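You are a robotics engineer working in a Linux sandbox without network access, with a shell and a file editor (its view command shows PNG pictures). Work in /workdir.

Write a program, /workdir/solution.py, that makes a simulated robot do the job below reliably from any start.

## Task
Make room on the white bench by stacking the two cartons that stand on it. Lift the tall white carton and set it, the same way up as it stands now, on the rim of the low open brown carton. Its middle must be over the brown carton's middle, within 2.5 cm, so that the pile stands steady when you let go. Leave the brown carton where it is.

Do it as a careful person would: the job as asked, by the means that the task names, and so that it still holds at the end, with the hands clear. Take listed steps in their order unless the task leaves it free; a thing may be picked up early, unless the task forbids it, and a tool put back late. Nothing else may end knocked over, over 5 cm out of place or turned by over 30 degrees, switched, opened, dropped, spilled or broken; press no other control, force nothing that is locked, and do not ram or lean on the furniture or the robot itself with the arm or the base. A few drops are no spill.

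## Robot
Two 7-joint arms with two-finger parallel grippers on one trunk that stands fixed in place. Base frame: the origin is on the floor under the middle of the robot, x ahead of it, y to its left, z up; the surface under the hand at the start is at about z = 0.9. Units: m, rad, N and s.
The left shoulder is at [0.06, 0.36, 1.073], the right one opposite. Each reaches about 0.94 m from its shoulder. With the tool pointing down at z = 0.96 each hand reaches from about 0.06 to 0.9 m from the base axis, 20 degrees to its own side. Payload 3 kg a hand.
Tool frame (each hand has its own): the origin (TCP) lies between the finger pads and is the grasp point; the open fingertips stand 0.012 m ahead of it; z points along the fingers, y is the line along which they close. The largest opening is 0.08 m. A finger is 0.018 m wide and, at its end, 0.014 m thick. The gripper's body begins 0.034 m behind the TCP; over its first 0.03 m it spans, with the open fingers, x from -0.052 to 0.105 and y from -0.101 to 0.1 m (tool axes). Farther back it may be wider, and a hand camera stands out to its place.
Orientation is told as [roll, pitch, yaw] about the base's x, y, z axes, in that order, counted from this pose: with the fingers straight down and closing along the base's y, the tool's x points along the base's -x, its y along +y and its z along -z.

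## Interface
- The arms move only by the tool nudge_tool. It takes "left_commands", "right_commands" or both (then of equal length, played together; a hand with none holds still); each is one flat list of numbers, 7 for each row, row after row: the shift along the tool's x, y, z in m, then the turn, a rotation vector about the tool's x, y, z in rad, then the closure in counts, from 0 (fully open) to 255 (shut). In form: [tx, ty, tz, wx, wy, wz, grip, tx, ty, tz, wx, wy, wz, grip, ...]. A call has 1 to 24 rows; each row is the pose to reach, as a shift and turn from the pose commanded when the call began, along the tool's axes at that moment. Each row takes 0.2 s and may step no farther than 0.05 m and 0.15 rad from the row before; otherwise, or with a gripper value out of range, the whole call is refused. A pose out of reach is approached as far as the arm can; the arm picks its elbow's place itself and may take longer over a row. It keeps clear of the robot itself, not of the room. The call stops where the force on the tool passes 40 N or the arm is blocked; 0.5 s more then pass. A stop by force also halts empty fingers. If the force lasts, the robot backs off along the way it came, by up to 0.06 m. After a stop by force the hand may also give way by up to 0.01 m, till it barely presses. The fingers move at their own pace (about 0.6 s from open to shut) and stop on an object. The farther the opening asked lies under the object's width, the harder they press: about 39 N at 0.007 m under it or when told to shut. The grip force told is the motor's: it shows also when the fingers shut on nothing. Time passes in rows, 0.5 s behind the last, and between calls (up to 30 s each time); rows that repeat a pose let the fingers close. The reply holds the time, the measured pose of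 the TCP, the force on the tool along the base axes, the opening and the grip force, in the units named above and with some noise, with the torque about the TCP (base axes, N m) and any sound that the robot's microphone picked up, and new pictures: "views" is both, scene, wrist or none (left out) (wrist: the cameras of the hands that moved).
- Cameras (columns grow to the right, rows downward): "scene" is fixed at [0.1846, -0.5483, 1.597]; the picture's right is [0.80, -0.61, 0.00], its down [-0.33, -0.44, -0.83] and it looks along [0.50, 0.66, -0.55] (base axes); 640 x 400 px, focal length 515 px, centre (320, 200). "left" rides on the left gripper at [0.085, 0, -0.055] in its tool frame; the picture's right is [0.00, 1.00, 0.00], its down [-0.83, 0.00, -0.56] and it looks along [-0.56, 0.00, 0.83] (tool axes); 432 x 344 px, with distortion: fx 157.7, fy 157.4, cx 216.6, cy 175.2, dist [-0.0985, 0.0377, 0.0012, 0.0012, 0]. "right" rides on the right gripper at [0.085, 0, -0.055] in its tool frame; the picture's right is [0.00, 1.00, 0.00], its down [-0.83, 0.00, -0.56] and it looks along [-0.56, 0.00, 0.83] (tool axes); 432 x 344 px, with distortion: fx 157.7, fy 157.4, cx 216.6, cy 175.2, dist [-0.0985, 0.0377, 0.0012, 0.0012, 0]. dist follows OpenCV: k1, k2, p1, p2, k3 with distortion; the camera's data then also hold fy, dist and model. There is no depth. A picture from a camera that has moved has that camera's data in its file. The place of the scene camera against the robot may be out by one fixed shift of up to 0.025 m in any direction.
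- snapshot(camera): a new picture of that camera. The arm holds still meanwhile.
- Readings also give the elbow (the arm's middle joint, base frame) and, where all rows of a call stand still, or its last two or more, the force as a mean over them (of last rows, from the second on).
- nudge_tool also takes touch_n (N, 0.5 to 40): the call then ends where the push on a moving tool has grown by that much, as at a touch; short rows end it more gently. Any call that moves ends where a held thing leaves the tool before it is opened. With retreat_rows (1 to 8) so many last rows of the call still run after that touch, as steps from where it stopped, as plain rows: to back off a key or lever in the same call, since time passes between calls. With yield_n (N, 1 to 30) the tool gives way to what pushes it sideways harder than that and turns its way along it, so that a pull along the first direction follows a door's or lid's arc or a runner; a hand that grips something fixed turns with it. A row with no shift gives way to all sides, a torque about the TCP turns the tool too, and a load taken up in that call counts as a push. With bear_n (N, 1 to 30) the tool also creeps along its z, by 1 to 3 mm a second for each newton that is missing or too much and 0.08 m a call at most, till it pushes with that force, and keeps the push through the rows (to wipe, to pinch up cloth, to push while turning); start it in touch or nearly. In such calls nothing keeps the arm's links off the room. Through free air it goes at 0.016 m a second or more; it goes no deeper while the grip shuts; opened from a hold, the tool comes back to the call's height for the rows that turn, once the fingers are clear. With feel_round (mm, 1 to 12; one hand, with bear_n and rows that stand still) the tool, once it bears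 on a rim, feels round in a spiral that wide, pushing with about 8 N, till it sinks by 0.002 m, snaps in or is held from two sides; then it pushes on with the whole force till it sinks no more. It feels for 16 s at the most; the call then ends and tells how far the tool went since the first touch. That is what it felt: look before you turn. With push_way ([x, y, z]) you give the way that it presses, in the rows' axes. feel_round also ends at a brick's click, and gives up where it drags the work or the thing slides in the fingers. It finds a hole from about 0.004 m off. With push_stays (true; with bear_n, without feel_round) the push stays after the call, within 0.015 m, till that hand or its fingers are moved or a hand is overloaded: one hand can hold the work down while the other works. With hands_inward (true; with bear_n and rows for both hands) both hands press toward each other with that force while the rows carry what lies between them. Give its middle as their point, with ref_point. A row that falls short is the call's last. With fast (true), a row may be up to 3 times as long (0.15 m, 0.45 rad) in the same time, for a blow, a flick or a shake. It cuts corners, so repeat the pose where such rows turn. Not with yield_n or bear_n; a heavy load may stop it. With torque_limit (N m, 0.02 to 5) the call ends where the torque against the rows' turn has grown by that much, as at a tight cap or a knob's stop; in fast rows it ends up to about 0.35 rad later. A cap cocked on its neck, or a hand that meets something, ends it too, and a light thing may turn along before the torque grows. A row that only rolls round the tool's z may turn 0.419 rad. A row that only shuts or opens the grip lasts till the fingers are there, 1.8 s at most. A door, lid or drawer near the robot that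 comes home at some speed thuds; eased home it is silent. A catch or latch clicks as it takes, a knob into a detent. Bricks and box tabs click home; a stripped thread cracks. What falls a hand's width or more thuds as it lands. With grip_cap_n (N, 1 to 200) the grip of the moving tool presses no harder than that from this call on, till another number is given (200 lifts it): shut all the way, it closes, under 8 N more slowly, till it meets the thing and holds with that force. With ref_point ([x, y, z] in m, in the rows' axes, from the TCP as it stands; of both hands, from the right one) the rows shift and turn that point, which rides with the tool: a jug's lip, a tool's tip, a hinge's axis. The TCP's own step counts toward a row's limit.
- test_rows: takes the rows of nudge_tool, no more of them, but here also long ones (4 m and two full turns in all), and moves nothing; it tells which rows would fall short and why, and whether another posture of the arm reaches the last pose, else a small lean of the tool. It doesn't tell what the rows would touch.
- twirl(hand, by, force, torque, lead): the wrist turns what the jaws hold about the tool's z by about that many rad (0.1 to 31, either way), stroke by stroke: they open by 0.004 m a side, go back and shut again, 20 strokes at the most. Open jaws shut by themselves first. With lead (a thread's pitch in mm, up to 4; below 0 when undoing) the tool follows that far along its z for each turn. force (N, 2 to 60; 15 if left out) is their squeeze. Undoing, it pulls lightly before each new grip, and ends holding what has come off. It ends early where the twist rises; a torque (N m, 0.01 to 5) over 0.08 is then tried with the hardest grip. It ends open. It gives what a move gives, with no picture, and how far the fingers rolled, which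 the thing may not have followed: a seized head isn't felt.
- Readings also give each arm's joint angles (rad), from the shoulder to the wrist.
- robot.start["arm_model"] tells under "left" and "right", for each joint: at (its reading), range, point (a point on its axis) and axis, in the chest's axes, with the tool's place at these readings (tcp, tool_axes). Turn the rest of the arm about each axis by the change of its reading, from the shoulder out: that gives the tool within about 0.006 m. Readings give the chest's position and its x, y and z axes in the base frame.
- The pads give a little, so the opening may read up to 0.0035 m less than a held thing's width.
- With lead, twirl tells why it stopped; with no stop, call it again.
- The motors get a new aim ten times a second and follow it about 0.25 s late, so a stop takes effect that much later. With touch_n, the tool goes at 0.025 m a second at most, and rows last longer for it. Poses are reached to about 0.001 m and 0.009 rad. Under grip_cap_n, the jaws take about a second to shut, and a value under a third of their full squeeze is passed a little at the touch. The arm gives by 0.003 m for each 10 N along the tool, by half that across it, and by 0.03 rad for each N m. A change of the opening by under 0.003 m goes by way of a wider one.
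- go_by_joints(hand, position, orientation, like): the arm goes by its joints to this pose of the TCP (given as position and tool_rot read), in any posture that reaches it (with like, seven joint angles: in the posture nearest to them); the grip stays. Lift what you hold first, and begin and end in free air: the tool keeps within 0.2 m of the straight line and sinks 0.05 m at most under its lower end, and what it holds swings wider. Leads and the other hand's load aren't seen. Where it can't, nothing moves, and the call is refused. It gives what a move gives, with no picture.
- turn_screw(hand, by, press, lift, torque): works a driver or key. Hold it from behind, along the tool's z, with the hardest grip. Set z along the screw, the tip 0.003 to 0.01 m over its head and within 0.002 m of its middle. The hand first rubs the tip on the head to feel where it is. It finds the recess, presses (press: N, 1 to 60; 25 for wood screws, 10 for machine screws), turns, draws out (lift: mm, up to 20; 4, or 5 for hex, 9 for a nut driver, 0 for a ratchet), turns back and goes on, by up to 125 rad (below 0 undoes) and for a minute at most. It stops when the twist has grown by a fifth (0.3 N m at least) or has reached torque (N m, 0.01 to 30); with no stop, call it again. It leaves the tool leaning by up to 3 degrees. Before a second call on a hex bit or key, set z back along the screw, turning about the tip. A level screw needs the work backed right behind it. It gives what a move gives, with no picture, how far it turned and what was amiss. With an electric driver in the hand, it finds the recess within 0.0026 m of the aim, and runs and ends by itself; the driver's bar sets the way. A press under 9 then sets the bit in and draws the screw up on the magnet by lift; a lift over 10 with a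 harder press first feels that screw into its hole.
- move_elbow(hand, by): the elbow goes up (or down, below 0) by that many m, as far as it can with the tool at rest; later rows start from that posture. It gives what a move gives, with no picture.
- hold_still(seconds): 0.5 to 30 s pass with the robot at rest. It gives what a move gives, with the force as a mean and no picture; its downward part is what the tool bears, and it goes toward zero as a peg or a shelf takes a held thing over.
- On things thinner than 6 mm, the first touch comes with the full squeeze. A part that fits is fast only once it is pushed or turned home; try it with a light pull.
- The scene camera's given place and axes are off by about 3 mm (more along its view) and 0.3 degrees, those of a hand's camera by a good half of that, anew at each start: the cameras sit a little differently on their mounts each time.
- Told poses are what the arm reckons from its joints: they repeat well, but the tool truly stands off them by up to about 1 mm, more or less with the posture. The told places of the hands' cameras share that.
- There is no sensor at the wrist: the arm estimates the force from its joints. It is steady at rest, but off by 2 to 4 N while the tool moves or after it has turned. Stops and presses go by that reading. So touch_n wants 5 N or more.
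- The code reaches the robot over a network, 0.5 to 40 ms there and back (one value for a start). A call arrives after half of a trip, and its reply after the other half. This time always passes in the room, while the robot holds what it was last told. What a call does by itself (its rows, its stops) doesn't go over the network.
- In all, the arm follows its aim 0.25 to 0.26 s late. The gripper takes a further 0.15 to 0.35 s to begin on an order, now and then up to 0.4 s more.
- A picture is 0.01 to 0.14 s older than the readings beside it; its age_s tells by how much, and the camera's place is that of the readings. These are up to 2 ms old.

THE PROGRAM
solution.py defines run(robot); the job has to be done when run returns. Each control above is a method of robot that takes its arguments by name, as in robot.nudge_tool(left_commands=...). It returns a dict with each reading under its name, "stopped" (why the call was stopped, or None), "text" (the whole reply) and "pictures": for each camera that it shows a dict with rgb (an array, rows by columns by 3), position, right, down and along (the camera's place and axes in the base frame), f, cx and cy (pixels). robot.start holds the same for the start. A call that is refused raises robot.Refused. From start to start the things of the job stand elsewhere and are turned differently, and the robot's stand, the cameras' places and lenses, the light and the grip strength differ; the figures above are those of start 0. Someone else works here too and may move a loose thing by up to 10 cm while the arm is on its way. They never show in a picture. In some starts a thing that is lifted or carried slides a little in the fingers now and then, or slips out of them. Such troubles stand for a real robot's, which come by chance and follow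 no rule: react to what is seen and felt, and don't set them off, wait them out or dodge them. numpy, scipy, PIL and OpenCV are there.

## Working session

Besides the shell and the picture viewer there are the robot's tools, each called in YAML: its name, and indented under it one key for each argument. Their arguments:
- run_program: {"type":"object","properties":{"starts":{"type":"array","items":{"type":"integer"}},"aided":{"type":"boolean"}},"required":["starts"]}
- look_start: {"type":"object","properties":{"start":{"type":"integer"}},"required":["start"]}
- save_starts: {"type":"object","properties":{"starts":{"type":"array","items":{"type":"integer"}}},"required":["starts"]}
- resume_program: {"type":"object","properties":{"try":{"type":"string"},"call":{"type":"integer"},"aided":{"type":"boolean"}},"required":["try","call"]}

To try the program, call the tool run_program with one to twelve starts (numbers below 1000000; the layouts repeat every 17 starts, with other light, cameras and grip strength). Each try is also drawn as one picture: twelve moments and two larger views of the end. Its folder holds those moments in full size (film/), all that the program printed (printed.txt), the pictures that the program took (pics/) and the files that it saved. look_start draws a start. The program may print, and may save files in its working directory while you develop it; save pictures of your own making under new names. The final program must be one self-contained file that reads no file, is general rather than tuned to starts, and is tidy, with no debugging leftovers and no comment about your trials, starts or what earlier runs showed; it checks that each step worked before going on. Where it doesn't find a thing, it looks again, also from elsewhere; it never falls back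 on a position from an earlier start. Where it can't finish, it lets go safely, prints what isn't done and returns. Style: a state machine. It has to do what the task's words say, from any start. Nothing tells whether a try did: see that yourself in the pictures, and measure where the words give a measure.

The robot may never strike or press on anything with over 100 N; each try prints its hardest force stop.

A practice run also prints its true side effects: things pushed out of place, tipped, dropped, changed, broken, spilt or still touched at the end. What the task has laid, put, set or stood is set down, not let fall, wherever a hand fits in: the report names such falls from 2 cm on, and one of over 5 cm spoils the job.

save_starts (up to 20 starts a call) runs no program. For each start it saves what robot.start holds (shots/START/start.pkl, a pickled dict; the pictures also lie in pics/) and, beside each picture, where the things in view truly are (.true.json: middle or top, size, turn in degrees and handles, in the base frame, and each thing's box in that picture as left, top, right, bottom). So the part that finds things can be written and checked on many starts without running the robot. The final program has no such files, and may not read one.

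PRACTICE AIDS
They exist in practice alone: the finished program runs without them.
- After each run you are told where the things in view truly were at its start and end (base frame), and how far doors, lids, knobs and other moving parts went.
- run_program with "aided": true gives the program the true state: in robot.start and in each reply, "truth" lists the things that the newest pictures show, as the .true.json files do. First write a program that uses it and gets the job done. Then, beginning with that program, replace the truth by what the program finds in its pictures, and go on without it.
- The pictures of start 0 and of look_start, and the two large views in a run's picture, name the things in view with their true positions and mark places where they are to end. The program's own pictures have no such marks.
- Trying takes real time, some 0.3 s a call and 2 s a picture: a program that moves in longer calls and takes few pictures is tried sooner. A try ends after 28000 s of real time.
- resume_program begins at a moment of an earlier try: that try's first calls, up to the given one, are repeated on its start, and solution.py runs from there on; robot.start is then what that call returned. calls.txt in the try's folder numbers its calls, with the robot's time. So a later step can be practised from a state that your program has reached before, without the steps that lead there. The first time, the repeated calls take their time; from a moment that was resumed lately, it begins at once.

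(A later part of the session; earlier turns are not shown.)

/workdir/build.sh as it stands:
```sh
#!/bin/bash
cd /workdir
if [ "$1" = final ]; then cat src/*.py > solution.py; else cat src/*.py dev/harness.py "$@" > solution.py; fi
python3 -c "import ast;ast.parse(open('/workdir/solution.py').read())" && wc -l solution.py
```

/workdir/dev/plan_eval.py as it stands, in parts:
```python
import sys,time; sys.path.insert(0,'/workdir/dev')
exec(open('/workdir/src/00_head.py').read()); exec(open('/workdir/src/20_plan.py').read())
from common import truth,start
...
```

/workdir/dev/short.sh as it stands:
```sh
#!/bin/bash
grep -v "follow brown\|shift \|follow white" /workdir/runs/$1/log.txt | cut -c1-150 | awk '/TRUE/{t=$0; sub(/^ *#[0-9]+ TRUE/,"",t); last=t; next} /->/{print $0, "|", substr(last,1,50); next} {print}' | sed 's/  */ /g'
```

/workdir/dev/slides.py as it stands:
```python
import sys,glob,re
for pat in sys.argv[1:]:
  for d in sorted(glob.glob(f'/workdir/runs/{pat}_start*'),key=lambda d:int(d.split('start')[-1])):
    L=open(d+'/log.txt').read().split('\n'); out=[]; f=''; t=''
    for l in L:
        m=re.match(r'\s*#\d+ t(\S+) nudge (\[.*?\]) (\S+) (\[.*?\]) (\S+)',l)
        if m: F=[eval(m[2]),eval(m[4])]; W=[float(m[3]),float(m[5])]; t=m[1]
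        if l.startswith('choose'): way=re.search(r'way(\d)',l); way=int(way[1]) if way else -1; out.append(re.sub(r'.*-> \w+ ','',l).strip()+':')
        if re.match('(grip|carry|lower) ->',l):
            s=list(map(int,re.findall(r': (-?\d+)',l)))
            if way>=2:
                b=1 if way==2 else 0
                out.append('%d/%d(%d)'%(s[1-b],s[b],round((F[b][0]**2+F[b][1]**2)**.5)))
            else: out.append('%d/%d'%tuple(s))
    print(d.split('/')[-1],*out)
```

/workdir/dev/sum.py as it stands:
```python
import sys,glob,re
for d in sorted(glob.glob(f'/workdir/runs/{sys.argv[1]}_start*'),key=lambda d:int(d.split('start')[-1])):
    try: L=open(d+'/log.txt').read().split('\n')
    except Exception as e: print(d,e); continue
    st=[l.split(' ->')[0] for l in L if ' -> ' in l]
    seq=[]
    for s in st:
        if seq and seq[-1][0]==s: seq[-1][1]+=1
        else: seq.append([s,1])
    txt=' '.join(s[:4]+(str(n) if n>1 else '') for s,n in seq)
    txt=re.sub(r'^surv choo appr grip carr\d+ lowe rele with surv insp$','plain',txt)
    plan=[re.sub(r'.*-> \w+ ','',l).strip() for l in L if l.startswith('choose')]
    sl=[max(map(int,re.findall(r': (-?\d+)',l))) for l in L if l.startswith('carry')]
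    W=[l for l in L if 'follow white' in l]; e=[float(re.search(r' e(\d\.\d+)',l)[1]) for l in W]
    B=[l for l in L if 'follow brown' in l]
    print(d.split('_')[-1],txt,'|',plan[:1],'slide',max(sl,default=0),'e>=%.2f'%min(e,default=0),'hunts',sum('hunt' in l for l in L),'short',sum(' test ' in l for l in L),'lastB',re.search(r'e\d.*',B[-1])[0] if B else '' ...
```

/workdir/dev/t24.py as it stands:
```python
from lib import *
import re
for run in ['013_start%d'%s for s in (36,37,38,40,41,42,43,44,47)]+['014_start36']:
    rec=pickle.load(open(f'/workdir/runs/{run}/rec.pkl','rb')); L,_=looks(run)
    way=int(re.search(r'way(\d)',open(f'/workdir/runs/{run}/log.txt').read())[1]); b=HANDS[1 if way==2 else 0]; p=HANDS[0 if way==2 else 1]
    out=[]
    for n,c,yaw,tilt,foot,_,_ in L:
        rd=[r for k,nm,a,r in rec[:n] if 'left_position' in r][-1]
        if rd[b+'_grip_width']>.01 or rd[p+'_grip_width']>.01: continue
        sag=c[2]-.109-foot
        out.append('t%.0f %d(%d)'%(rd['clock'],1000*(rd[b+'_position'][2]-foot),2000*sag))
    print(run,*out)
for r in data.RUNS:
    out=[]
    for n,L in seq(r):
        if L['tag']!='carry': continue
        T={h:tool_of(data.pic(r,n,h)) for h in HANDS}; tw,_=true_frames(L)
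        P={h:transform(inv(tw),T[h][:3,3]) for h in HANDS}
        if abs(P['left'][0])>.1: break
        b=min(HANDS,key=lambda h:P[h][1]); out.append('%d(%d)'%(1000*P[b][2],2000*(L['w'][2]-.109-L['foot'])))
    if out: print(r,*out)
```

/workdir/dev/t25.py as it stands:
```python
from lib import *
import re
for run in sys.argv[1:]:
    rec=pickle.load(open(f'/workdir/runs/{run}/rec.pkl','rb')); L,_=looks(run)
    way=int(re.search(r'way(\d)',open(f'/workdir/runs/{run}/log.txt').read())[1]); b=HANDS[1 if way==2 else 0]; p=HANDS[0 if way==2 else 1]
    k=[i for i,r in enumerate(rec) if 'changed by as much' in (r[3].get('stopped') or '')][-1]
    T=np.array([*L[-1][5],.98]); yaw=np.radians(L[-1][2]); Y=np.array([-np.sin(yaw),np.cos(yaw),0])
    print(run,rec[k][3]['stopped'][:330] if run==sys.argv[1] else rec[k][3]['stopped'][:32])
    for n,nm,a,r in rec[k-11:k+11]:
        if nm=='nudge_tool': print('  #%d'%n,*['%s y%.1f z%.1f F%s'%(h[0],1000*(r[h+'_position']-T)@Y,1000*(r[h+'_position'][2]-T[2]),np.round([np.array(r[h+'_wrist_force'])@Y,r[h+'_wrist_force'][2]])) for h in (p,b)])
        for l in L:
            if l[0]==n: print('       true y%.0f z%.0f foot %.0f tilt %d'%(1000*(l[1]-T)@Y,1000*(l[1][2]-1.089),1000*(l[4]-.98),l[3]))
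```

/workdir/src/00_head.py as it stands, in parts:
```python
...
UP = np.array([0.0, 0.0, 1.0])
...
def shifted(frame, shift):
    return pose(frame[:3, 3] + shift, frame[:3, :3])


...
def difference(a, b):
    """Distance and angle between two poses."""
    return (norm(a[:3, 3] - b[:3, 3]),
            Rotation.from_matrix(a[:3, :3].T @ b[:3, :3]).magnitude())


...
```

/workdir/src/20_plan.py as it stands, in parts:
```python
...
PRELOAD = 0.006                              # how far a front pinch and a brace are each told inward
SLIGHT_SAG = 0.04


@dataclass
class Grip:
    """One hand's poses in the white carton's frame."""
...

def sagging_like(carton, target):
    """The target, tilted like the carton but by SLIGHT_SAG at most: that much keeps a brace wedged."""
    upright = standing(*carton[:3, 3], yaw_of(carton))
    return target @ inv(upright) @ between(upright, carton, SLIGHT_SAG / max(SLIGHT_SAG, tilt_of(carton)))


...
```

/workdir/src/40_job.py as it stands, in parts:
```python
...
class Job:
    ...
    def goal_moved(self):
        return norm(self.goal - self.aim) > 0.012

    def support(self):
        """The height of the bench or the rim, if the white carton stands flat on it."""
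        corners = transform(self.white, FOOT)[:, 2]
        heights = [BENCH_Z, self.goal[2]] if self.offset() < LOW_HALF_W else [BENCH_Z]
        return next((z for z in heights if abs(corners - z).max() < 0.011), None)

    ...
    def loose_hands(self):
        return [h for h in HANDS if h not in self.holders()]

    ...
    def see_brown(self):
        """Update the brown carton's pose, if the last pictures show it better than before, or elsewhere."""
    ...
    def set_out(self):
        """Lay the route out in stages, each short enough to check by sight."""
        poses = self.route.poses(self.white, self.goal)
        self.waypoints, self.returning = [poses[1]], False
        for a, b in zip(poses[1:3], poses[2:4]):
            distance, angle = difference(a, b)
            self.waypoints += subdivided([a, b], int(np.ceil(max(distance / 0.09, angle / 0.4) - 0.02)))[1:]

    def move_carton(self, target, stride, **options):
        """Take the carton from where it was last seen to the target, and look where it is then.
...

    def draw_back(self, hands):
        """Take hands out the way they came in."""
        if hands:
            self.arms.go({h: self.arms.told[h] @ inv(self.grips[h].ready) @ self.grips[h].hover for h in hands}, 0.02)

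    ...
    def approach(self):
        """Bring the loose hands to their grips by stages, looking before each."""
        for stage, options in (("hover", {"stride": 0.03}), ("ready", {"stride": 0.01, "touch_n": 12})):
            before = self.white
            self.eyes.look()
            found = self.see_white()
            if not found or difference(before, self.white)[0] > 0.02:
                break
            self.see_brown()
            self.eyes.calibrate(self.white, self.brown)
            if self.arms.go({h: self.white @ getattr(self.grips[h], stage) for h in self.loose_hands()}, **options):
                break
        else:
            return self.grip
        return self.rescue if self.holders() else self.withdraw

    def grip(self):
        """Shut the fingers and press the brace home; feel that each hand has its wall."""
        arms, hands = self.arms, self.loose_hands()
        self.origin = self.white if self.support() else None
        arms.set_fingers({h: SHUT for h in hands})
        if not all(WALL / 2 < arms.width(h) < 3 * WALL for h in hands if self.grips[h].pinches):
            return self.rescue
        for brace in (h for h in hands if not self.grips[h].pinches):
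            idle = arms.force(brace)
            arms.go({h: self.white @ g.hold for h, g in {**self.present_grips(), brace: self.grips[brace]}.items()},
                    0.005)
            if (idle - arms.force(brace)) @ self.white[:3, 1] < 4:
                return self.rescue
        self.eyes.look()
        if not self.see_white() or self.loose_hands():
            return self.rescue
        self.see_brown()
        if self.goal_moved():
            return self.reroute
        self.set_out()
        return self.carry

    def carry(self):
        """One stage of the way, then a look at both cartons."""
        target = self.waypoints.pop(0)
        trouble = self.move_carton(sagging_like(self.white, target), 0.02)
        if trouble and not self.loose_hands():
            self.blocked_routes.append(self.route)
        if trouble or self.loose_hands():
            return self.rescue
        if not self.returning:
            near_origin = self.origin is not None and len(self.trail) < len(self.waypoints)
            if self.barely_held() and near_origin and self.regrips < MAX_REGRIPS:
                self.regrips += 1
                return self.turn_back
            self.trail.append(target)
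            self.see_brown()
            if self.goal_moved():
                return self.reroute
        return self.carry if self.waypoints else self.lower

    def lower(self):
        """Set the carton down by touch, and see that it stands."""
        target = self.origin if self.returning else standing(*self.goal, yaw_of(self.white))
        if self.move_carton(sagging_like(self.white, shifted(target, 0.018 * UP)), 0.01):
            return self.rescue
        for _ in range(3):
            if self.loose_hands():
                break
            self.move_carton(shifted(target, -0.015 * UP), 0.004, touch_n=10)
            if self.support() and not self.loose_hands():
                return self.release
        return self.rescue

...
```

run_program:
  starts: [54,53,60,55,59,56,65,66]
  aided: true

```text
start 54: the program ran to its end; ended at 75 s after 93 calls; force stops 0; side effects: none; picture: runs/016_start54/film.png
truly, at the start (base frame, m): narrow parts carton middle [0.742, -0.163, 1.009], turned 18.0 degrees; small carton middle [0.604, 0.184, 0.94], turned 110.0 degrees; direction switch middle [0.844, 0.382, 1.133], turned to -12.0 degrees (shut -12.0, open 12.0); cordless screwdriver middle [0.867, 0.383, 1.055], turned -90.0 degrees; black screw middle [0.608, 0.362, 0.907], turned 8.0 degrees; black screw middle [0.622, 0.365, 0.907], turned 175.0 degrees; black screw middle [0.636, 0.376, 0.907], turned 175.0 degrees; steel dish middle [0.613, 0.375, 0.91], turned -90.0 degrees; black screw middle [0.598, 0.383, 0.907], turned 165.0 degrees; foam block middle [0.763, -0.229, 1.006], turned 18.0 degrees; black screw middle [0.617, 0.39, 0.907], turned 177.0 degrees; test button middle [0.695, 0.495, 0.948], slid to -0.0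 (shut 0.0, open 0.003); conveyor roller middle [0.491, -0.36, 0.881], turned to 0.0 degrees (shut 0.0, open 360.0); conveyor roller middle [0.491, -0.411, 0.881], turned to 0.0 degrees (shut 0.0, open 360.0); conveyor roller middle [0.491, -0.462, 0.881], turned to 0.0 degrees (shut 0.0, open 360.0); conveyor roller middle [0.733, -0.36, 0.881], turned to 0.0 degrees (shut 0.0, open 360.0)
truly, at the end (base frame, m): narrow parts carton middle [0.609, 0.188, 1.089], turned 18.0 degrees; small carton middle [0.606, 0.181, 0.94], turned 110.0 degrees; foam block middle [0.629, 0.119, 1.086], turned 17.0 degrees
truly, parts that move: direction switch turns from -12 (shut) to 12 (open) degrees: -12 at the start, -12 to -12 on the way, -12 at the end; test button slides from 0 (shut) to 3 (open) mm: -0 at the start, -0 to -0 on the way, -0 at the end; conveyor roller turns from 0 (shut) to 360 (open) degrees: 0 at the start, 0 to 0 on the way, 0 at the end; conveyor roller turns from 0 (shut) to 360 (open) degrees: 0 at the start, 0 to 0 on the way, 0 at the end; conveyor roller turns from 0 (shut) to 360 (open) degrees: 0 at the start, 0 to 0 on the way, 0 at the end; conveyor roller turns from 0 (shut) to 360 (open) degrees: 0 at the start, 0 to 0 on the way, 0 at the end; spray bottle trigger turns from 0 (shut) to 20 (open) degrees: -0 at the start, -0 to -0 on the way, -0 at the end; conveyor roller turns from 0 (shut) to 360 (open) degrees: 0 at the start, 0 to 0 on the way, 0 at the end
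The white carton stands on the brown one, 3 mm from its middle.

start 53: the program ran to its end; ended at 60 s after 81 calls; force stops 0; side effects: none; picture: runs/016_start53/film.png
truly, at the start (base frame, m): narrow parts carton middle [0.643, -0.133, 1.009], turned -3.0 degrees; small carton middle [0.564, 0.176, 0.94], turned -122.0 degrees; direction switch middle [0.744, 0.382, 1.133], turned to -12.0 degrees (shut -12.0, open 12.0); cordless screwdriver middle [0.767, 0.383, 1.055], turned -90.0 degrees; foam block middle [0.639, -0.202, 1.006], turned -3.0 degrees; test button middle [0.595, 0.495, 0.948], slid to -0.0 (shut 0.0, open 0.003); steel dish middle [0.66, 0.375, 0.91], turned -90.0 degrees
truly, at the end (base frame, m): narrow parts carton middle [0.564, 0.174, 1.089], turned -3.0 degrees; small carton middle [0.564, 0.173, 0.94], turned -122.0 degrees; foam block middle [0.559, 0.104, 1.086], turned -3.0 degrees; direction switch middle [0.744, 0.382, 1.133], turned to -12.0 degrees (shut -12.0, open 12.0)
truly, parts that move: direction switch turns from -12 (shut) to 12 (open) degrees: -12 at the start, -12 to -12 on the way, -12 at the end; test button slides from 0 (shut) to 3 (open) mm: -0 at the start, -0 to -0 on the way, -0 at the end; conveyor roller turns from 0 (shut) to 360 (open) degrees: 0 at the start, 0 to 0 on the way, 0 at the end; red earthing clip turns from 0 (shut) to 75 (open) degrees: 0 at the start, 0 to 0 on the way, 0 at the end; conveyor roller turns from 0 (shut) to 360 (open) degrees: 0 at the start, 0 to 0 on the way, 0 at the end; spray bottle trigger turns from 0 (shut) to 20 (open) degrees: -0 at the start, -0 to -0 on the way, -0 at the end; conveyor roller turns from 0 (shut) to 360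 (open) degrees: 0 at the start, 0 to 0 on the way, 0 at the end; tare button slides from 0 (shut) to 2 (open) mm: -0 at the start, -0 to -0 on the way, -0 at the end
The white carton stands on the brown one, 3 mm from its middle.

start 60: the program ran to its end; ended at 63 s after 83 calls; force stops 0; side effects: none; picture: runs/016_start60/film.png
truly, at the start (base frame, m): narrow parts carton middle [0.582, -0.241, 1.009], turned 172.0 degrees; small carton middle [0.751, 0.049, 0.94], turned -84.0 degrees; foam block middle [0.591, -0.173, 1.006], turned 172.0 degrees; direction switch middle [0.844, 0.332, 1.133], turned to -12.0 degrees (shut -12.0, open 12.0); conveyor roller middle [0.491, -0.41, 0.881], turned to 0.0 degrees (shut 0.0, open 360.0); conveyor roller middle [0.491, -0.461, 0.881], turned to 0.0 degrees (shut 0.0, open 360.0); cordless screwdriver middle [0.867, 0.333, 1.055], turned -90.0 degrees; conveyor roller middle [0.491, -0.512, 0.881], turned to 0.0 degrees (shut 0.0, open 360.0); torque arm cord middle [0.803, -0.632, 1.443]; conveyor roller middle [0.733, -0.41, 0.881], turned to 0.0 degrees (shut 0.0, open 360.0); steel dish middle [0.748, 0.325, 0.91], turned -90.0 degrees; conveyor roller middle [0.491, -0.562, 0.881], turned to 0.0 degrees (shut 0.0, open 360.0); conveyor roller middle [0.733, -0.461, 0.881], turned to 0.0 degrees (shut 0.0, open 360.0); test button middle [0.695, 0.445, 0.948], slid to -0.0 (shut 0.0, open 0.003)
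truly, at the end (base frame, m): narrow parts carton middle [0.747, 0.06, 1.089], turned -173.0 degrees; small carton middle [0.749, 0.053, 0.94], turned -84.0 degrees
truly, parts that move: direction switch turns from -12 (shut) to 12 (open) degrees: -12 at the start, -12 to -12 on the way, -12 at the end; conveyor roller turns from 0 (shut) to 360 (open) degrees: 0 at the start, 0 to 0 on the way, 0 at the end; conveyor roller turns from 0 (shut) to 360 (open) degrees: 0 at the start, 0 to 0 on the way, 0 at the end; conveyor roller turns from 0 (shut) to 360 (open) degrees: 0 at the start, 0 to 0 on the way, 0 at the end; conveyor roller turns from 0 (shut) to 360 (open) degrees: 0 at the start, 0 to 0 on the way, 0 at the end; conveyor roller turns from 0 (shut) to 360 (open) degrees: 0 at the start, 0 to 0 on the way, 0 at the end; conveyor roller turns from 0 (shut) to 360 (open) degrees: 0 at the start, 0 to 0 on the way, 0 at the end; test button slides from 0 (shut) to 3 (open) mm: -0 at the start, -0 to -0 on the way, -0 at the end
The white carton stands on the brown one, 7 mm from its middle.

start 55: the program ran to its end; ended at 101 s after 123 calls; force stops 0; side effects: none; picture: runs/016_start55/film.png
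truly, at the start (base frame, m): narrow parts carton middle [0.575, -0.144, 1.009], turned -3.0 degrees; small carton middle [0.528, 0.111, 0.94], turned -4.0 degrees; foam block middle [0.571, -0.213, 1.006], turned -3.0 degrees; direction switch middle [0.794, 0.332, 1.133], turned to -12.0 degrees (shut -12.0, open 12.0); conveyor roller middle [0.441, -0.41, 0.881], turned to 0.0 degrees (shut 0.0, open 360.0); cordless screwdriver middle [0.817, 0.333, 1.055], turned -90.0 degrees; conveyor roller middle [0.441, -0.461, 0.881], turned to 0.0 degrees (shut 0.0, open 360.0); conveyor roller middle [0.683, -0.41, 0.881], turned to 0.0 degrees (shut 0.0, open 360.0); test button middle [0.645, 0.445, 0.948], slid to -0.0 (shut 0.0, open 0.003)
truly, at the end (base frame, m): narrow parts carton middle [0.527, 0.107, 1.089], turned -3.0 degrees; small carton middle [0.529, 0.11, 0.94], turned -5.0 degrees; foam block middle [0.53, 0.036, 1.086], turned -4.0 degrees
truly, parts that move: direction switch turns from -12 (shut) to 12 (open) degrees: -12 at the start, -12 to -12 on the way, -12 at the end; conveyor roller turns from 0 (shut) to 360 (open) degrees: 0 at the start, 0 to 0 on the way, 0 at the end; conveyor roller turns from 0 (shut) to 360 (open) degrees: 0 at the start, 0 to 0 on the way, 0 at the end; conveyor roller turns from 0 (shut) to 360 (open) degrees: 0 at the start, 0 to 0 on the way, 0 at the end; test button slides from 0 (shut) to 3 (open) mm: -0 at the start, -0 to -0 on the way, -0 at the end; conveyor roller turns from 0 (shut) to 360 (open) degrees: 0 at the start, 0 to 0 on the way, 0 at the end; conveyor roller turns from 0 (shut) to 360 (open) degrees: 0 at the start, 0 to 0 on the way, 0 at the end; conveyor roller turns from 0 (shut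) to 360 (open) degrees: 0 at the start, 0 to 0 on the way, 0 at the end
The white carton stands on the brown one, 1 mm from its middle.

start 59: the program ran to its end; ended at 64 s after 76 calls; force stops 0; side effects: none; picture: runs/016_start59/film.png
truly, at the start (base frame, m): narrow parts carton middle [0.6, -0.108, 1.009], turned 0.0 degrees; small carton middle [0.634, 0.151, 0.94], turned 21.0 degrees; direction switch middle [0.794, 0.382, 1.133], turned to -12.0 degrees (shut -12.0, open 12.0); cordless screwdriver middle [0.817, 0.383, 1.055], turned -90.0 degrees; foam block middle [0.6, -0.177, 1.006], turned 0.0 degrees; black screw middle [0.598, 0.365, 0.907], turned 175.0 degrees; black screw middle [0.584, 0.362, 0.907], turned 8.0 degrees; black screw middle [0.612, 0.376, 0.907], turned 175.0 degrees; steel dish middle [0.589, 0.375, 0.91], turned -90.0 degrees; black screw middle [0.593, 0.39, 0.907], turned 177.0 degrees; black screw middle [0.574, 0.383, 0.907], turned 165.0 degrees; test button middle [0.645, 0.495, 0.948], slid to -0.0 (shut 0.0, open 0.003); conveyor roller middle [0.441, -0.36, 0.881], turned to 0.0 degrees (shut 0.0, open 360.0)
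truly, at the end (base frame, m): narrow parts carton middle [0.634, 0.143, 1.089], turned 0.0 degrees; small carton middle [0.634, 0.147, 0.94], turned 21.0 degrees; foam block middle [0.634, 0.075, 1.086], turned -1.0 degrees
truly, parts that move: direction switch turns from -12 (shut) to 12 (open) degrees: -12 at the start, -12 to -12 on the way, -12 at the end; test button slides from 0 (shut) to 3 (open) mm: -0 at the start, -0 to -0 on the way, -0 at the end; conveyor roller turns from 0 (shut) to 360 (open) degrees: 0 at the start, 0 to 0 on the way, 0 at the end; conveyor roller turns from 0 (shut) to 360 (open) degrees: 0 at the start, 0 to 0 on the way, 0 at the end; conveyor roller turns from 0 (shut) to 360 (open) degrees: 0 at the start, 0 to 0 on the way, 0 at the end; conveyor roller turns from 0 (shut) to 360 (open) degrees: 0 at the start, 0 to 0 on the way, 0 at the end; conveyor roller turns from 0 (shut) to 360 (open) degrees: 0 at the start, 0 to 0 on the way, 0 at the end; conveyor roller turns from 0 (shut) to 360 (open) degrees: 0 at the start, 0 to 0 on the way, 0 at the end
The white carton stands on the brown one, 7 mm from its middle.

start 56: the program ran to its end; ended at 53 s after 79 calls; force stops 0; side effects: none; picture: runs/016_start56/film.png
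truly, at the start (base frame, m): narrow parts carton middle [0.566, -0.144, 1.009], turned 132.0 degrees; small carton middle [0.579, 0.181, 0.94], turned 177.0 degrees; direction switch middle [0.744, 0.382, 1.133], turned to -12.0 degrees (shut -12.0, open 12.0); cordless screwdriver middle [0.767, 0.383, 1.055], turned -90.0 degrees; foam block middle [0.617, -0.098, 1.006], turned 132.0 degrees; black screw middle [0.544, 0.376, 0.907], turned 175.0 degrees; black screw middle [0.53, 0.365, 0.907], turned 175.0 degrees; test button middle [0.595, 0.495, 0.948], slid to -0.0 (shut 0.0, open 0.003); black screw middle [0.516, 0.362, 0.907], turned 8.0 degrees; steel dish middle [0.521, 0.375, 0.91], turned -90.0 degrees; black screw middle [0.525, 0.39, 0.907], turned 177.0 degrees; black screw middle [0.506, 0.383, 0.907], turned 165.0 degrees; conveyor roller middle [0.391, -0.36, 0.881], turned to 0.0 degrees (shut 0.0, open 360.0); tare button middle [0.884, 0.125, 0.936], slid to -0.0 (shut 0.0, open 0.002); conveyor roller middle [0.391, -0.411, 0.881], turned to 0.0 degrees (shut 0.0, open 360.0); printer lid middle [0.978, 0.4, 0.994], turned to -0.0 degrees (shut 0.0, open 92.0)
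truly, at the end (base frame, m): narrow parts carton middle [0.579, 0.179, 1.089], turned 133.0 degrees; small carton middle [0.579, 0.18, 0.94], turned 177.0 degrees; foam block middle [0.629, 0.225, 1.086], turned 133.0 degrees; direction switch middle [0.744, 0.382, 1.133], turned to -12.0 degrees (shut -12.0, open 12.0)
truly, parts that move: direction switch turns from -12 (shut) to 12 (open) degrees: -12 at the start, -12 to -12 on the way, -12 at the end; test button slides from 0 (shut) to 3 (open) mm: -0 at the start, -0 to -0 on the way, -0 at the end; conveyor roller turns from 0 (shut) to 360 (open) degrees: 0 at the start, 0 to 0 on the way, 0 at the end; tare button slides from 0 (shut) to 2 (open) mm: -0 at the start, -0 to -0 on the way, -0 at the end; conveyor roller turns from 0 (shut) to 360 (open) degrees: 0 at the start, 0 to 0 on the way, 0 at the end; printer lid turns from 0 (shut) to 92 (open) degrees: -0 at the start, -0 to -0 on the way, -0 at the end; conveyor roller turns from 0 (shut) to 360 (open) degrees: 0 at the start, 0 to 0 on the way, 0 at the end; spray bottle trigger turns from 0 (shut) to 20 (open) degrees: -0 at the start, -0 to -0 on the way, -0 at the end
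The white carton stands on the brown one, 5 mm from its middle.

start 65: the program ran to its end; ended at 64 s after 79 calls; force stops 0; side effects: none; picture: runs/016_start65/film.png
truly, at the start (base frame, m): narrow parts carton middle [0.51, -0.193, 1.009], turned -60.0 degrees; small carton middle [0.601, 0.126, 0.94], turned -157.0 degrees; foam block middle [0.451, -0.228, 1.006], turned -60.0 degrees; direction switch middle [0.794, 0.332, 1.133], turned to -12.0 degrees (shut -12.0, open 12.0); black screw middle [0.497, 0.312, 0.907], turned 8.0 degrees; black screw middle [0.511, 0.315, 0.907], turned 175.0 degrees; cordless screwdriver middle [0.817, 0.333, 1.055], turned -90.0 degrees; black screw middle [0.525, 0.326, 0.907], turned 175.0 degrees; steel dish middle [0.502, 0.325, 0.91], turned -90.0 degrees; black screw middle [0.487, 0.333, 0.907], turned 165.0 degrees; conveyor roller middle [0.441, -0.41, 0.881], turned to 0.0 degrees (shut 0.0, open 360.0); black screw middle [0.506, 0.34, 0.907], turned 177.0 degrees; conveyor roller middle [0.441, -0.461, 0.881], turned to 0.0 degrees (shut 0.0, open 360.0); test button middle [0.645, 0.445, 0.948], slid to -0.0 (shut 0.0, open 0.003); conveyor roller middle [0.441, -0.512, 0.881], turned to 0.0 degrees (shut 0.0, open 360.0)
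truly, at the end (base frame, m): narrow parts carton middle [0.601, 0.128, 1.089], turned -120.0 degrees; small carton middle [0.598, 0.127, 0.94], turned -157.0 degrees; foam block middle [0.541, 0.161, 1.086], turned -120.0 degrees
truly, parts that move: direction switch turns from -12 (shut) to 12 (open) degrees: -12 at the start, -12 to -12 on the way, -12 at the end; conveyor roller turns from 0 (shut) to 360 (open) degrees: 0 at the start, 0 to 0 on the way, 0 at the end; conveyor roller turns from 0 (shut) to 360 (open) degrees: 0 at the start, 0 to 0 on the way, 0 at the end; test button slides from 0 (shut) to 3 (open) mm: -0 at the start, -0 to -0 on the way, -0 at the end; conveyor roller turns from 0 (shut) to 360 (open) degrees: 0 at the start, 0 to 0 on the way, 0 at the end; conveyor roller turns from 0 (shut) to 360 (open) degrees: 0 at the start, 0 to 0 on the way, 0 at the end; conveyor roller turns from 0 (shut) to 360 (open) degrees: 0 at the start, 0 to 0 on the way, 0 at the end; conveyor roller turns from 0 (shut) to 360 (open) degrees: 0 at the start, 0 to 0 on the way, 0 at the end
The white carton stands on the brown one, 0 mm from its middle.

start 66: the program ran to its end; ended at 76 s after 81 calls; force stops 0; side effects: none; picture: runs/016_start66/film.png
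truly, at the start (base frame, m): narrow parts carton middle [0.745, -0.143, 1.009], turned 51.0 degrees; small carton middle [0.665, 0.173, 0.94], turned 80.0 degrees; conveyor roller middle [0.391, -0.31, 0.881], turned to 0.0 degrees (shut 0.0, open 360.0); foam block middle [0.798, -0.186, 1.006], turned 51.0 degrees; conveyor roller middle [0.391, -0.361, 0.881], turned to 0.0 degrees (shut 0.0, open 360.0); conveyor roller middle [0.633, -0.31, 0.881], turned to 0.0 degrees (shut 0.0, open 360.0); direction switch middle [0.744, 0.432, 1.133], turned to -12.0 degrees (shut -12.0, open 12.0); conveyor roller middle [0.391, -0.412, 0.881], turned to 0.0 degrees (shut 0.0, open 360.0); conveyor roller middle [0.633, -0.361, 0.881], turned to 0.0 degrees (shut 0.0, open 360.0)
truly, at the end (base frame, m): narrow parts carton middle [0.664, 0.169, 1.089], turned 83.0 degrees; small carton middle [0.666, 0.172, 0.94], turned 80.0 degrees; foam block middle [0.733, 0.16, 1.086], turned 83.0 degrees
truly, parts that move: conveyor roller turns from 0 (shut) to 360 (open) degrees: 0 at the start, 0 to 0 on the way, 0 at the end; conveyor roller turns from 0 (shut) to 360 (open) degrees: 0 at the start, 0 to 0 on the way, 0 at the end; conveyor roller turns from 0 (shut) to 360 (open) degrees: 0 at the start, 0 to 0 on the way, 0 at the end; direction switch turns from -12 (shut) to 12 (open) degrees: -12 at the start, -12 to -12 on the way, -12 at the end; conveyor roller turns from 0 (shut) to 360 (open) degrees: 0 at the start, 0 to 0 on the way, 0 at the end; conveyor roller turns from 0 (shut) to 360 (open) degrees: 0 at the start, 0 to 0 on the way, 0 at the end; tare button slides from 0 (shut) to 2 (open) mm: -0 at the start, -0 to -0 on the way, -0 at the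 end; spray bottle trigger turns from 0 (shut) to 20 (open) degrees: -0 at the start, -0 to -0 on the way, -0 at the end
The white carton stands on the brown one, 1 mm from its middle.
```

```bash
cd /workdir; python3 dev/slides.py 016; python3 dev/sum.py 016 | cut -c1-230; dev/short.sh 016_start55 | sed -n '/^grip/,/^choose/p' | head -24 | cut -c1-170;  cd dev; python3 t25.py 016_start54 016_start59 016_start60 | cut -c1-100
```

```text
016_start53 way2 L0 R0 turn 0 draw 0.00: 0/-1(12) 1/1(12) 2/2(11) 3/3(12) 5/7(14) 6/8(14) 7/13(14) 6/12(13) 3/20(5)
016_start54 way2 L3 R4 turn 0 draw 0.05: 6/-1(12) 8/4(13) 8/4(6) 10/10(12) 10/10(12) 10/15(12) 10/15(12) 10/15(14) 10/15(13) 5/28(0)
016_start55 way2 L0 R0 turn 0 draw 0.00: 0/0(11) 1/5(10) 2/6(11) 35/45(5) way2 L0 R0 turn 0 draw 0.00: 0/0(12) 1/1(10) 2/5(11) 2/6(11) 3/7(11) 3/8(11) 4/8(12) 0/6(2)
016_start56 way0 L1 R1 turn 0 draw 0.00: 0/0 0/0 0/1 0/1 -1/1 -1/1 -1/1 -1/1 0/0
016_start59 way2 L0 R0 turn 0 draw 0.00: 0/1(14) 5/9(11) 5/9(13) 5/9(13) 5/10(13) 5/12(13) 6/21(10) 1/21(2)
016_start60 way3 L0 R1 turn 15 draw 0.00: -2/-3(15) 0/2(13) 0/2(16) 1/7(16) 1/8(14) 3/15(10) 3/15(6) 3/17(9) 0/20(4)
016_start65 way1 L4 R0 turn -60 draw 0.00: 0/0 1/0 2/17 21/17 22/17 21/17 22/17 24/17 25/17
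016_start66 way0 L6 R1 turn 30 draw 0.10: -6/9 -7/-8 -4/-12 -4/-12 -2/-11 -2/-9 -1/-8 -2/-5 -4/-4
start53 plain | ['way2 L0 R0 turn 0 draw 0.00'] slide 13 e>=0.70 hunts 1 short 0 lastB e0.73 c1.00 n20 m2.2 d2.2 v3 real time 182
start54 plain | ['way2 L3 R4 turn 0 draw 0.05'] slide 15 e>=0.57 hunts 5 short 0 lastB e0.67 c1.00 n25 m2.1 d1.5 v3 real time 228
start55 surv choo appr grip carr3 resc rele with surv choo appr grip carr6 lowe rele with surv insp | ['way2 L0 R0 turn 0 draw 0.00'] slide 45 e>=0.36 hunts 4 short 0 lastB e0.71 c1.00 n45 m3.1 d1.2 v3 real time 275
start56 plain | ['way0 L1 R1 turn 0 draw 0.00'] slide 1 e>=0.57 hunts 1 short 0 lastB e0.47 c0.89 n36 m1.1 d1.6 v3 real time 181
start59 plain | ['way2 L0 R0 turn 0 draw 0.00'] slide 21 e>=0.66 hunts 2 short 0 lastB e0.46 c0.94 n41 m1.2 d1.3 v3 real time 174
start60 plain | ['way3 L0 R1 turn 15 draw 0.00'] slide 17 e>=0.63 hunts 1 short 0 lastB e0.56 c1.00 n45 m2.1 d1.5 v3 real time 176
start65 plain | ['way1 L4 R0 turn -60 draw 0.00'] slide 24 e>=0.49 hunts 2 short 0 lastB e0.45 c1.00 n39 m1.2 d1.4 v3 real time 193
start66 plain | ['way0 L6 R1 turn 30 draw 0.10'] slide -1 e>=0.51 hunts 5 short 0 lastB e0.58 c1.00 n43 m2.2 d1.2 v3 real time 237
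grip -> carry {'left': 0, 'right': 0} | [0.575, -0.145, 1.009] -3.0 tilt 0 foot 0.9 | b [
 #21 t18.6 nudge [0, 9, -6] 2.9 [0, -10, -3] 0.0 
carry -> carry {'left': 1, 'right': 5} | [0.575, -0.144, 1.025] -4.0 tilt 0 foot 0.915 | b
 #26 t20.9 nudge [1, 9, -6] 2.9 [1, -11, -2] 0.0 
carry -> carry {'left': 2, 'right': 6} | [0.575, -0.146, 1.079] -3.0 tilt 1 foot 0.967 | b
 #31 t23.1 nudge [0, 6, -4] 10.6 [0, -5, -4] 0.0 
 hunt white (0.575 -0.140 z0.990 y-3.1 t2.2,-0.0) e0.56 c1.00 n192 m4.3 d0.6 v3
 #35 t29.5 hold_ [1, 0, 0] 0.0 [0, 0, -1] 0.0 
carry -> rescue {'left': 35, 'right': 45} | [0.573, -0.144, 1.062] -3.0 tilt 2 foot 0.949 | b
 #36 t30.5 hold_ [0, 0, 0] 0.0 [0, 0, -1] 0.0 
 search white (0.576 -0.148 z0.900 y-2.9 t-0.0,-0.0) e0.71 c1.00 n228 m7.0 d0.4 v3
rescue -> release {'left': 129, 'right': 129} | [0.575, -0.148, 1.009] -3.0 tilt 0 foot 0.9 | b [
 #40 t35.4 nudge [0, 1, 0] 0.0 [0, 0, 0] 0.0 stopped in row 1 (left hand): the held thing left the tool; the commanded pose is now the measured one
 #41 t36.9 nudge [1, 1, 0] 0.0 [0, 1, -2] 0.0 
 #42 t38.4 nudge [1, 1, 0] 79.9 [0, 1, -2] 0.0 
release -> withdraw | [0.575, -0.148, 1.009] -3.0 tilt 0 foot 0.9 | b [
 #43 t39.7 nudge [1, -1, 0] 79.9 [-1, 1, -1] 0.0 
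 #47 t41.3 nudge [-1, 0, 1] 79.9 [-1, 1, -1] 0.0 
withdraw -> survey | [0.575, -0.148, 1.009] -3.0 tilt 0 foot 0.9 | b [
 #48 t44.4 nudge [1, -2, 0] 79.9 [-1, 1, -2] 79.6 
survey -> choose | [0.575, -0.148, 1.009] -3.0 tilt 0 foot 0.9 | b [
 #53 t49.1 nudge [0, -1, 0] 79.9 [0, 0, -1] 79.6 
choose -> approach way2 L0 R0 turn 0 draw 0.00 | [0.575, -0.148, 1.009] -3.0 tilt 0 foot 0.9 | b [
grip -> carry {'left': 0, 'right': 0} | [0.576, -0.15, 1.009] -3.0 tilt 0 foot 0.9 | b [0
016_start54 stopped in row 6 (left hand): the force on the tool changed by as much as was asked; the
  #62 l y124.9 z133.0 F[11. -7.] r y-141.2 z198.4 F[-12.   2.]
       true y2 z19 foot 12 tilt 3
  #67 l y125.9 z127.8 F[ 3. -5.] r y-142.5 z195.0 F[-4. -3.]
       true y3 z11 foot 0 tilt 4
  #72 l y127.2 z112.5 F[ 1. -2.] r y-138.6 z192.8 F[-0. -0.]
       true y4 z2 foot -1 tilt 1
  #76 l y127.1 z112.5 F[ 1. -2.] r y-159.0 z192.5 F[1. 0.]
  #77 l y127.1 z113.3 F[ 1. -0.] r y-158.8 z192.4 F[-0.  0.]
  #78 l y125.3 z169.9 F[-0. -0.] r y-179.6 z251.6 F[ 1. -1.]
       true y6 z0 foot 0 tilt 0
  #82 l y125.7 z318.3 F[-0. -0.] r y-179.0 z317.6 F[-0. -1.]
016_start59 stopped in row 9 (right hand): t
  #46 l y120.7 z150.0 F[ 8. -7.] r y-139.2 z230.6 F[-10.   0.]
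       true y-2 z41 foot 33 tilt 4
  #51 l y118.0 z125.8 F[ 6. -6.] r y-141.4 z209.5 F[-6. -2.]
       true y-6 z19 foot 12 tilt 3
  #56 l y120.9 z101.6 F[5. 1.] r y-135.1 z197.3 F[-2.  2.]
       true y-3 z0 foot -1 tilt 0
  #60 l y118.5 z101.9 F[2. 0.] r y-155.8 z196.2 F[ 0. -1.]
  #61 l y118.7 z101.9 F[-1. -1.] r y-155.9 z196.3 F[ 0. -1.]
  #62 l y118.2 z165.0 F[-0. -2.] r y-176.1 z256.2 F[-1. -0.]
       true y-4 z0 foot 0 tilt 0
  #66 l y118.1 z317.4 F[ 0. -1.] r y-176.1 z317.4 F[-2.  0.]
016_start60 stopped in row 7 (left hand): th
  #52 r y116.4 z156.2 F[ 6. -7.] l y-144.0 z231.9 F[-9. -1.]
       true y-8 z41 foot 34 tilt 3
  #57 r y116.1 z128.5 F[ 6. -5.] l y-143.5 z206.9 F[-6. -2.]
       true y-8 z15 foot 9 tilt 3
  #62 r y118.2 z109.7 F[ 3. -2.] l y-139.1 z197.7 F[-4.  1.]
       true y-6 z1 foot -1 tilt 1
  #66 r y115.8 z110.0 F[ 3. -1.] l y-158.8 z196.4 F[-1. -1.]
  #67 r y115.5 z110.2 F[-1. -0.] l y-158.7 z196.5 F[-2.  0.]
  #68 r y115.0 z166.6 F[ 1. -2.] l y-179.6 z256.6 F[-0. -1.]
       true y-7 z0 foot 0 tilt 0
  #72 r y114.3 z217.5 F[-0. -1.] l y-178.9 z317.6 F[-1. -0.]
```

```bash
cd /workdir && cat > dev/edit.py <<'E'
def sub(p,*pairs):
    s=open(p).read()
    for a,b in pairs:
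        assert s.count(a)==1,(p,a,s.count(a)); s=s.replace(a,b)
    open(p,'w').write(s)
def cut(p,a,b,new=''):
    s=open(p).read(); i=s.index(a); j=s.index(b,i); open(p,'w').write(s[:i]+new+s[j:])
E
python3 - <<'E'
import sys; sys.path.insert(0,'dev')
from edit import *
cut('src/20_plan.py','def sagging_like','@dataclass\nclass Route')
sub('src/20_plan.py',('SLIGHT_SAG = 0.04\n',''))
sub('src/40_job.py',
('self.move_carton(sagging_like(self.white, target), 0.02)','self.move_carton(target, 0.02)'),
('self.move_carton(sagging_like(self.white, shifted(target, 0.018 * UP)), 0.01)','self.move_carton(shifted(target, 0.018 * UP), 0.01)'),
('''    def draw_back(self, hands):''','''    def allow_sag(self, expected):
        """Go on from the expected pose if the carton is near it: evening out a sag walks a brace up its wall."""
        distance, angle = difference(self.white, expected)
        if distance < 0.012 and angle < 0.055:
            self.white = expected

    def draw_back(self, hands):'''),
('''        arms, hands = self.arms, self.loose_hands()
        self.origin = self.white if self.support() else None
''','''        arms, hands, expected = self.arms, self.loose_hands(), self.white
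        self.origin = self.white if self.support() else None
'''),
('''            return self.rescue
        self.see_brown()
        if self.goal_moved():
            return self.reroute
        self.set_out()
''','''            return self.rescue
        self.see_brown()
        self.allow_sag(expected)
        if self.goal_moved():
            return self.reroute
        self.set_out()
'''),
('''                return self.reroute
        return self.carry if self.waypoints else self.lower
''','''                return self.reroute
        if not self.waypoints:
            return self.lower
        self.allow_sag(target)
        return self.carry
'''))
E
./build.sh; sed -i "s/for run in \[.*/for run in sys.argv[1:]:/; /^for r in data.RUNS/,\$d" dev/t24.py; cd dev; python3 t24.py 016_start5{3,4,5,9} 016_start60; cd ..; sed -n '/^grip/,/^lower/p' runs/016_start66/log.txt | grep -v "brown\|nudge" | cut -c1-110 | head -16
```

```text
1352 solution.py
016_start53 t19 178(0) t21 181(2) t23 182(0) t25 182(0) t28 186(4) t30 189(5) t32 192(8) t34 190(8) t37 193(10) t39 197(4)
016_start54 t20 167(0) t22 171(2) t24 175(4) t26 176(4) t28 179(8) t31 183(12) t33 183(12) t37 184(13) t42 185(14) t46 186(14) t48 195(22) t50 193(6)
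016_start55 t17 178(0) t19 182(1) t21 185(6) t30 305(0) t58 178(0) t60 180(2) t62 183(2) t64 186(6) t66 188(6) t69 188(8) t71 187(6) t73 187(6) t76 183(0)
016_start59 t20 178(0) t22 183(3) t25 183(2) t27 184(4) t30 188(8) t32 192(12) t35 197(16) t41 197(14) t44 198(2)
016_start60 t20 177(0) t22 180(1) t25 182(2) t27 187(5) t30 190(8) t32 197(13) t34 197(13) t37 197(13) t39 197(12) t42 198(4)
grip -> carry  {'left': -6, 'right': 9} 
   #24 TRUE [0.745, -0.143, 1.035] 52.0 tilt 0 foot 0.925 | b [0.665, 0.173] 80.0
     follow white (0.741 -0.146 z0.926 y52.3 t-0.1,3.7) e0.54 c1.00 n125 m3.2 d0.6 v3
     hunt white (0.738 -0.137 z0.936 y51.0 t0.0,1.2) e0.72 c1.00 n119 m5.1 d0.8 v3
carry -> carry  {'left': -7, 'right': -8} 
   #29 TRUE [0.711, -0.141, 1.078] 53.0 tilt 1 foot 0.965 | b [0.665, 0.173] 80.0
     follow white (0.704 -0.136 z0.977 y52.8 t0.0,2.8) e0.66 c1.00 n129 m4.6 d0.7 v3
carry -> carry  {'left': -4, 'right': -12} 
   #34 TRUE [0.662, -0.138, 1.126] 53.0 tilt 1 foot 1.013 | b [0.665, 0.173] 80.0
     follow white (0.655 -0.133 z1.025 y53.1 t-0.0,2.4) e0.59 c1.00 n117 m3.7 d0.4 v3
carry -> carry  {'left': -4, 'right': -12} 
   #39 TRUE [0.664, -0.06, 1.126] 61.0 tilt 1 foot 1.014 | b [0.665, 0.173] 80.0
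     follow white (0.657 -0.056 z1.025 y60.6 t-0.1,2.4) e0.58 c1.00 n121 m3.6 d0.4 v3
     hunt white (0.657 -0.055 z1.024 y60.9 t-1.1,2.4) e0.64 c1.00 n120 m4.3 d0.7 v3
carry -> carry  {'left': -2, 'right': -11} 
   #44 TRUE [0.665, 0.018, 1.128] 68.0 tilt 1 foot 1.016 | b [0.665, 0.173] 80.0
```

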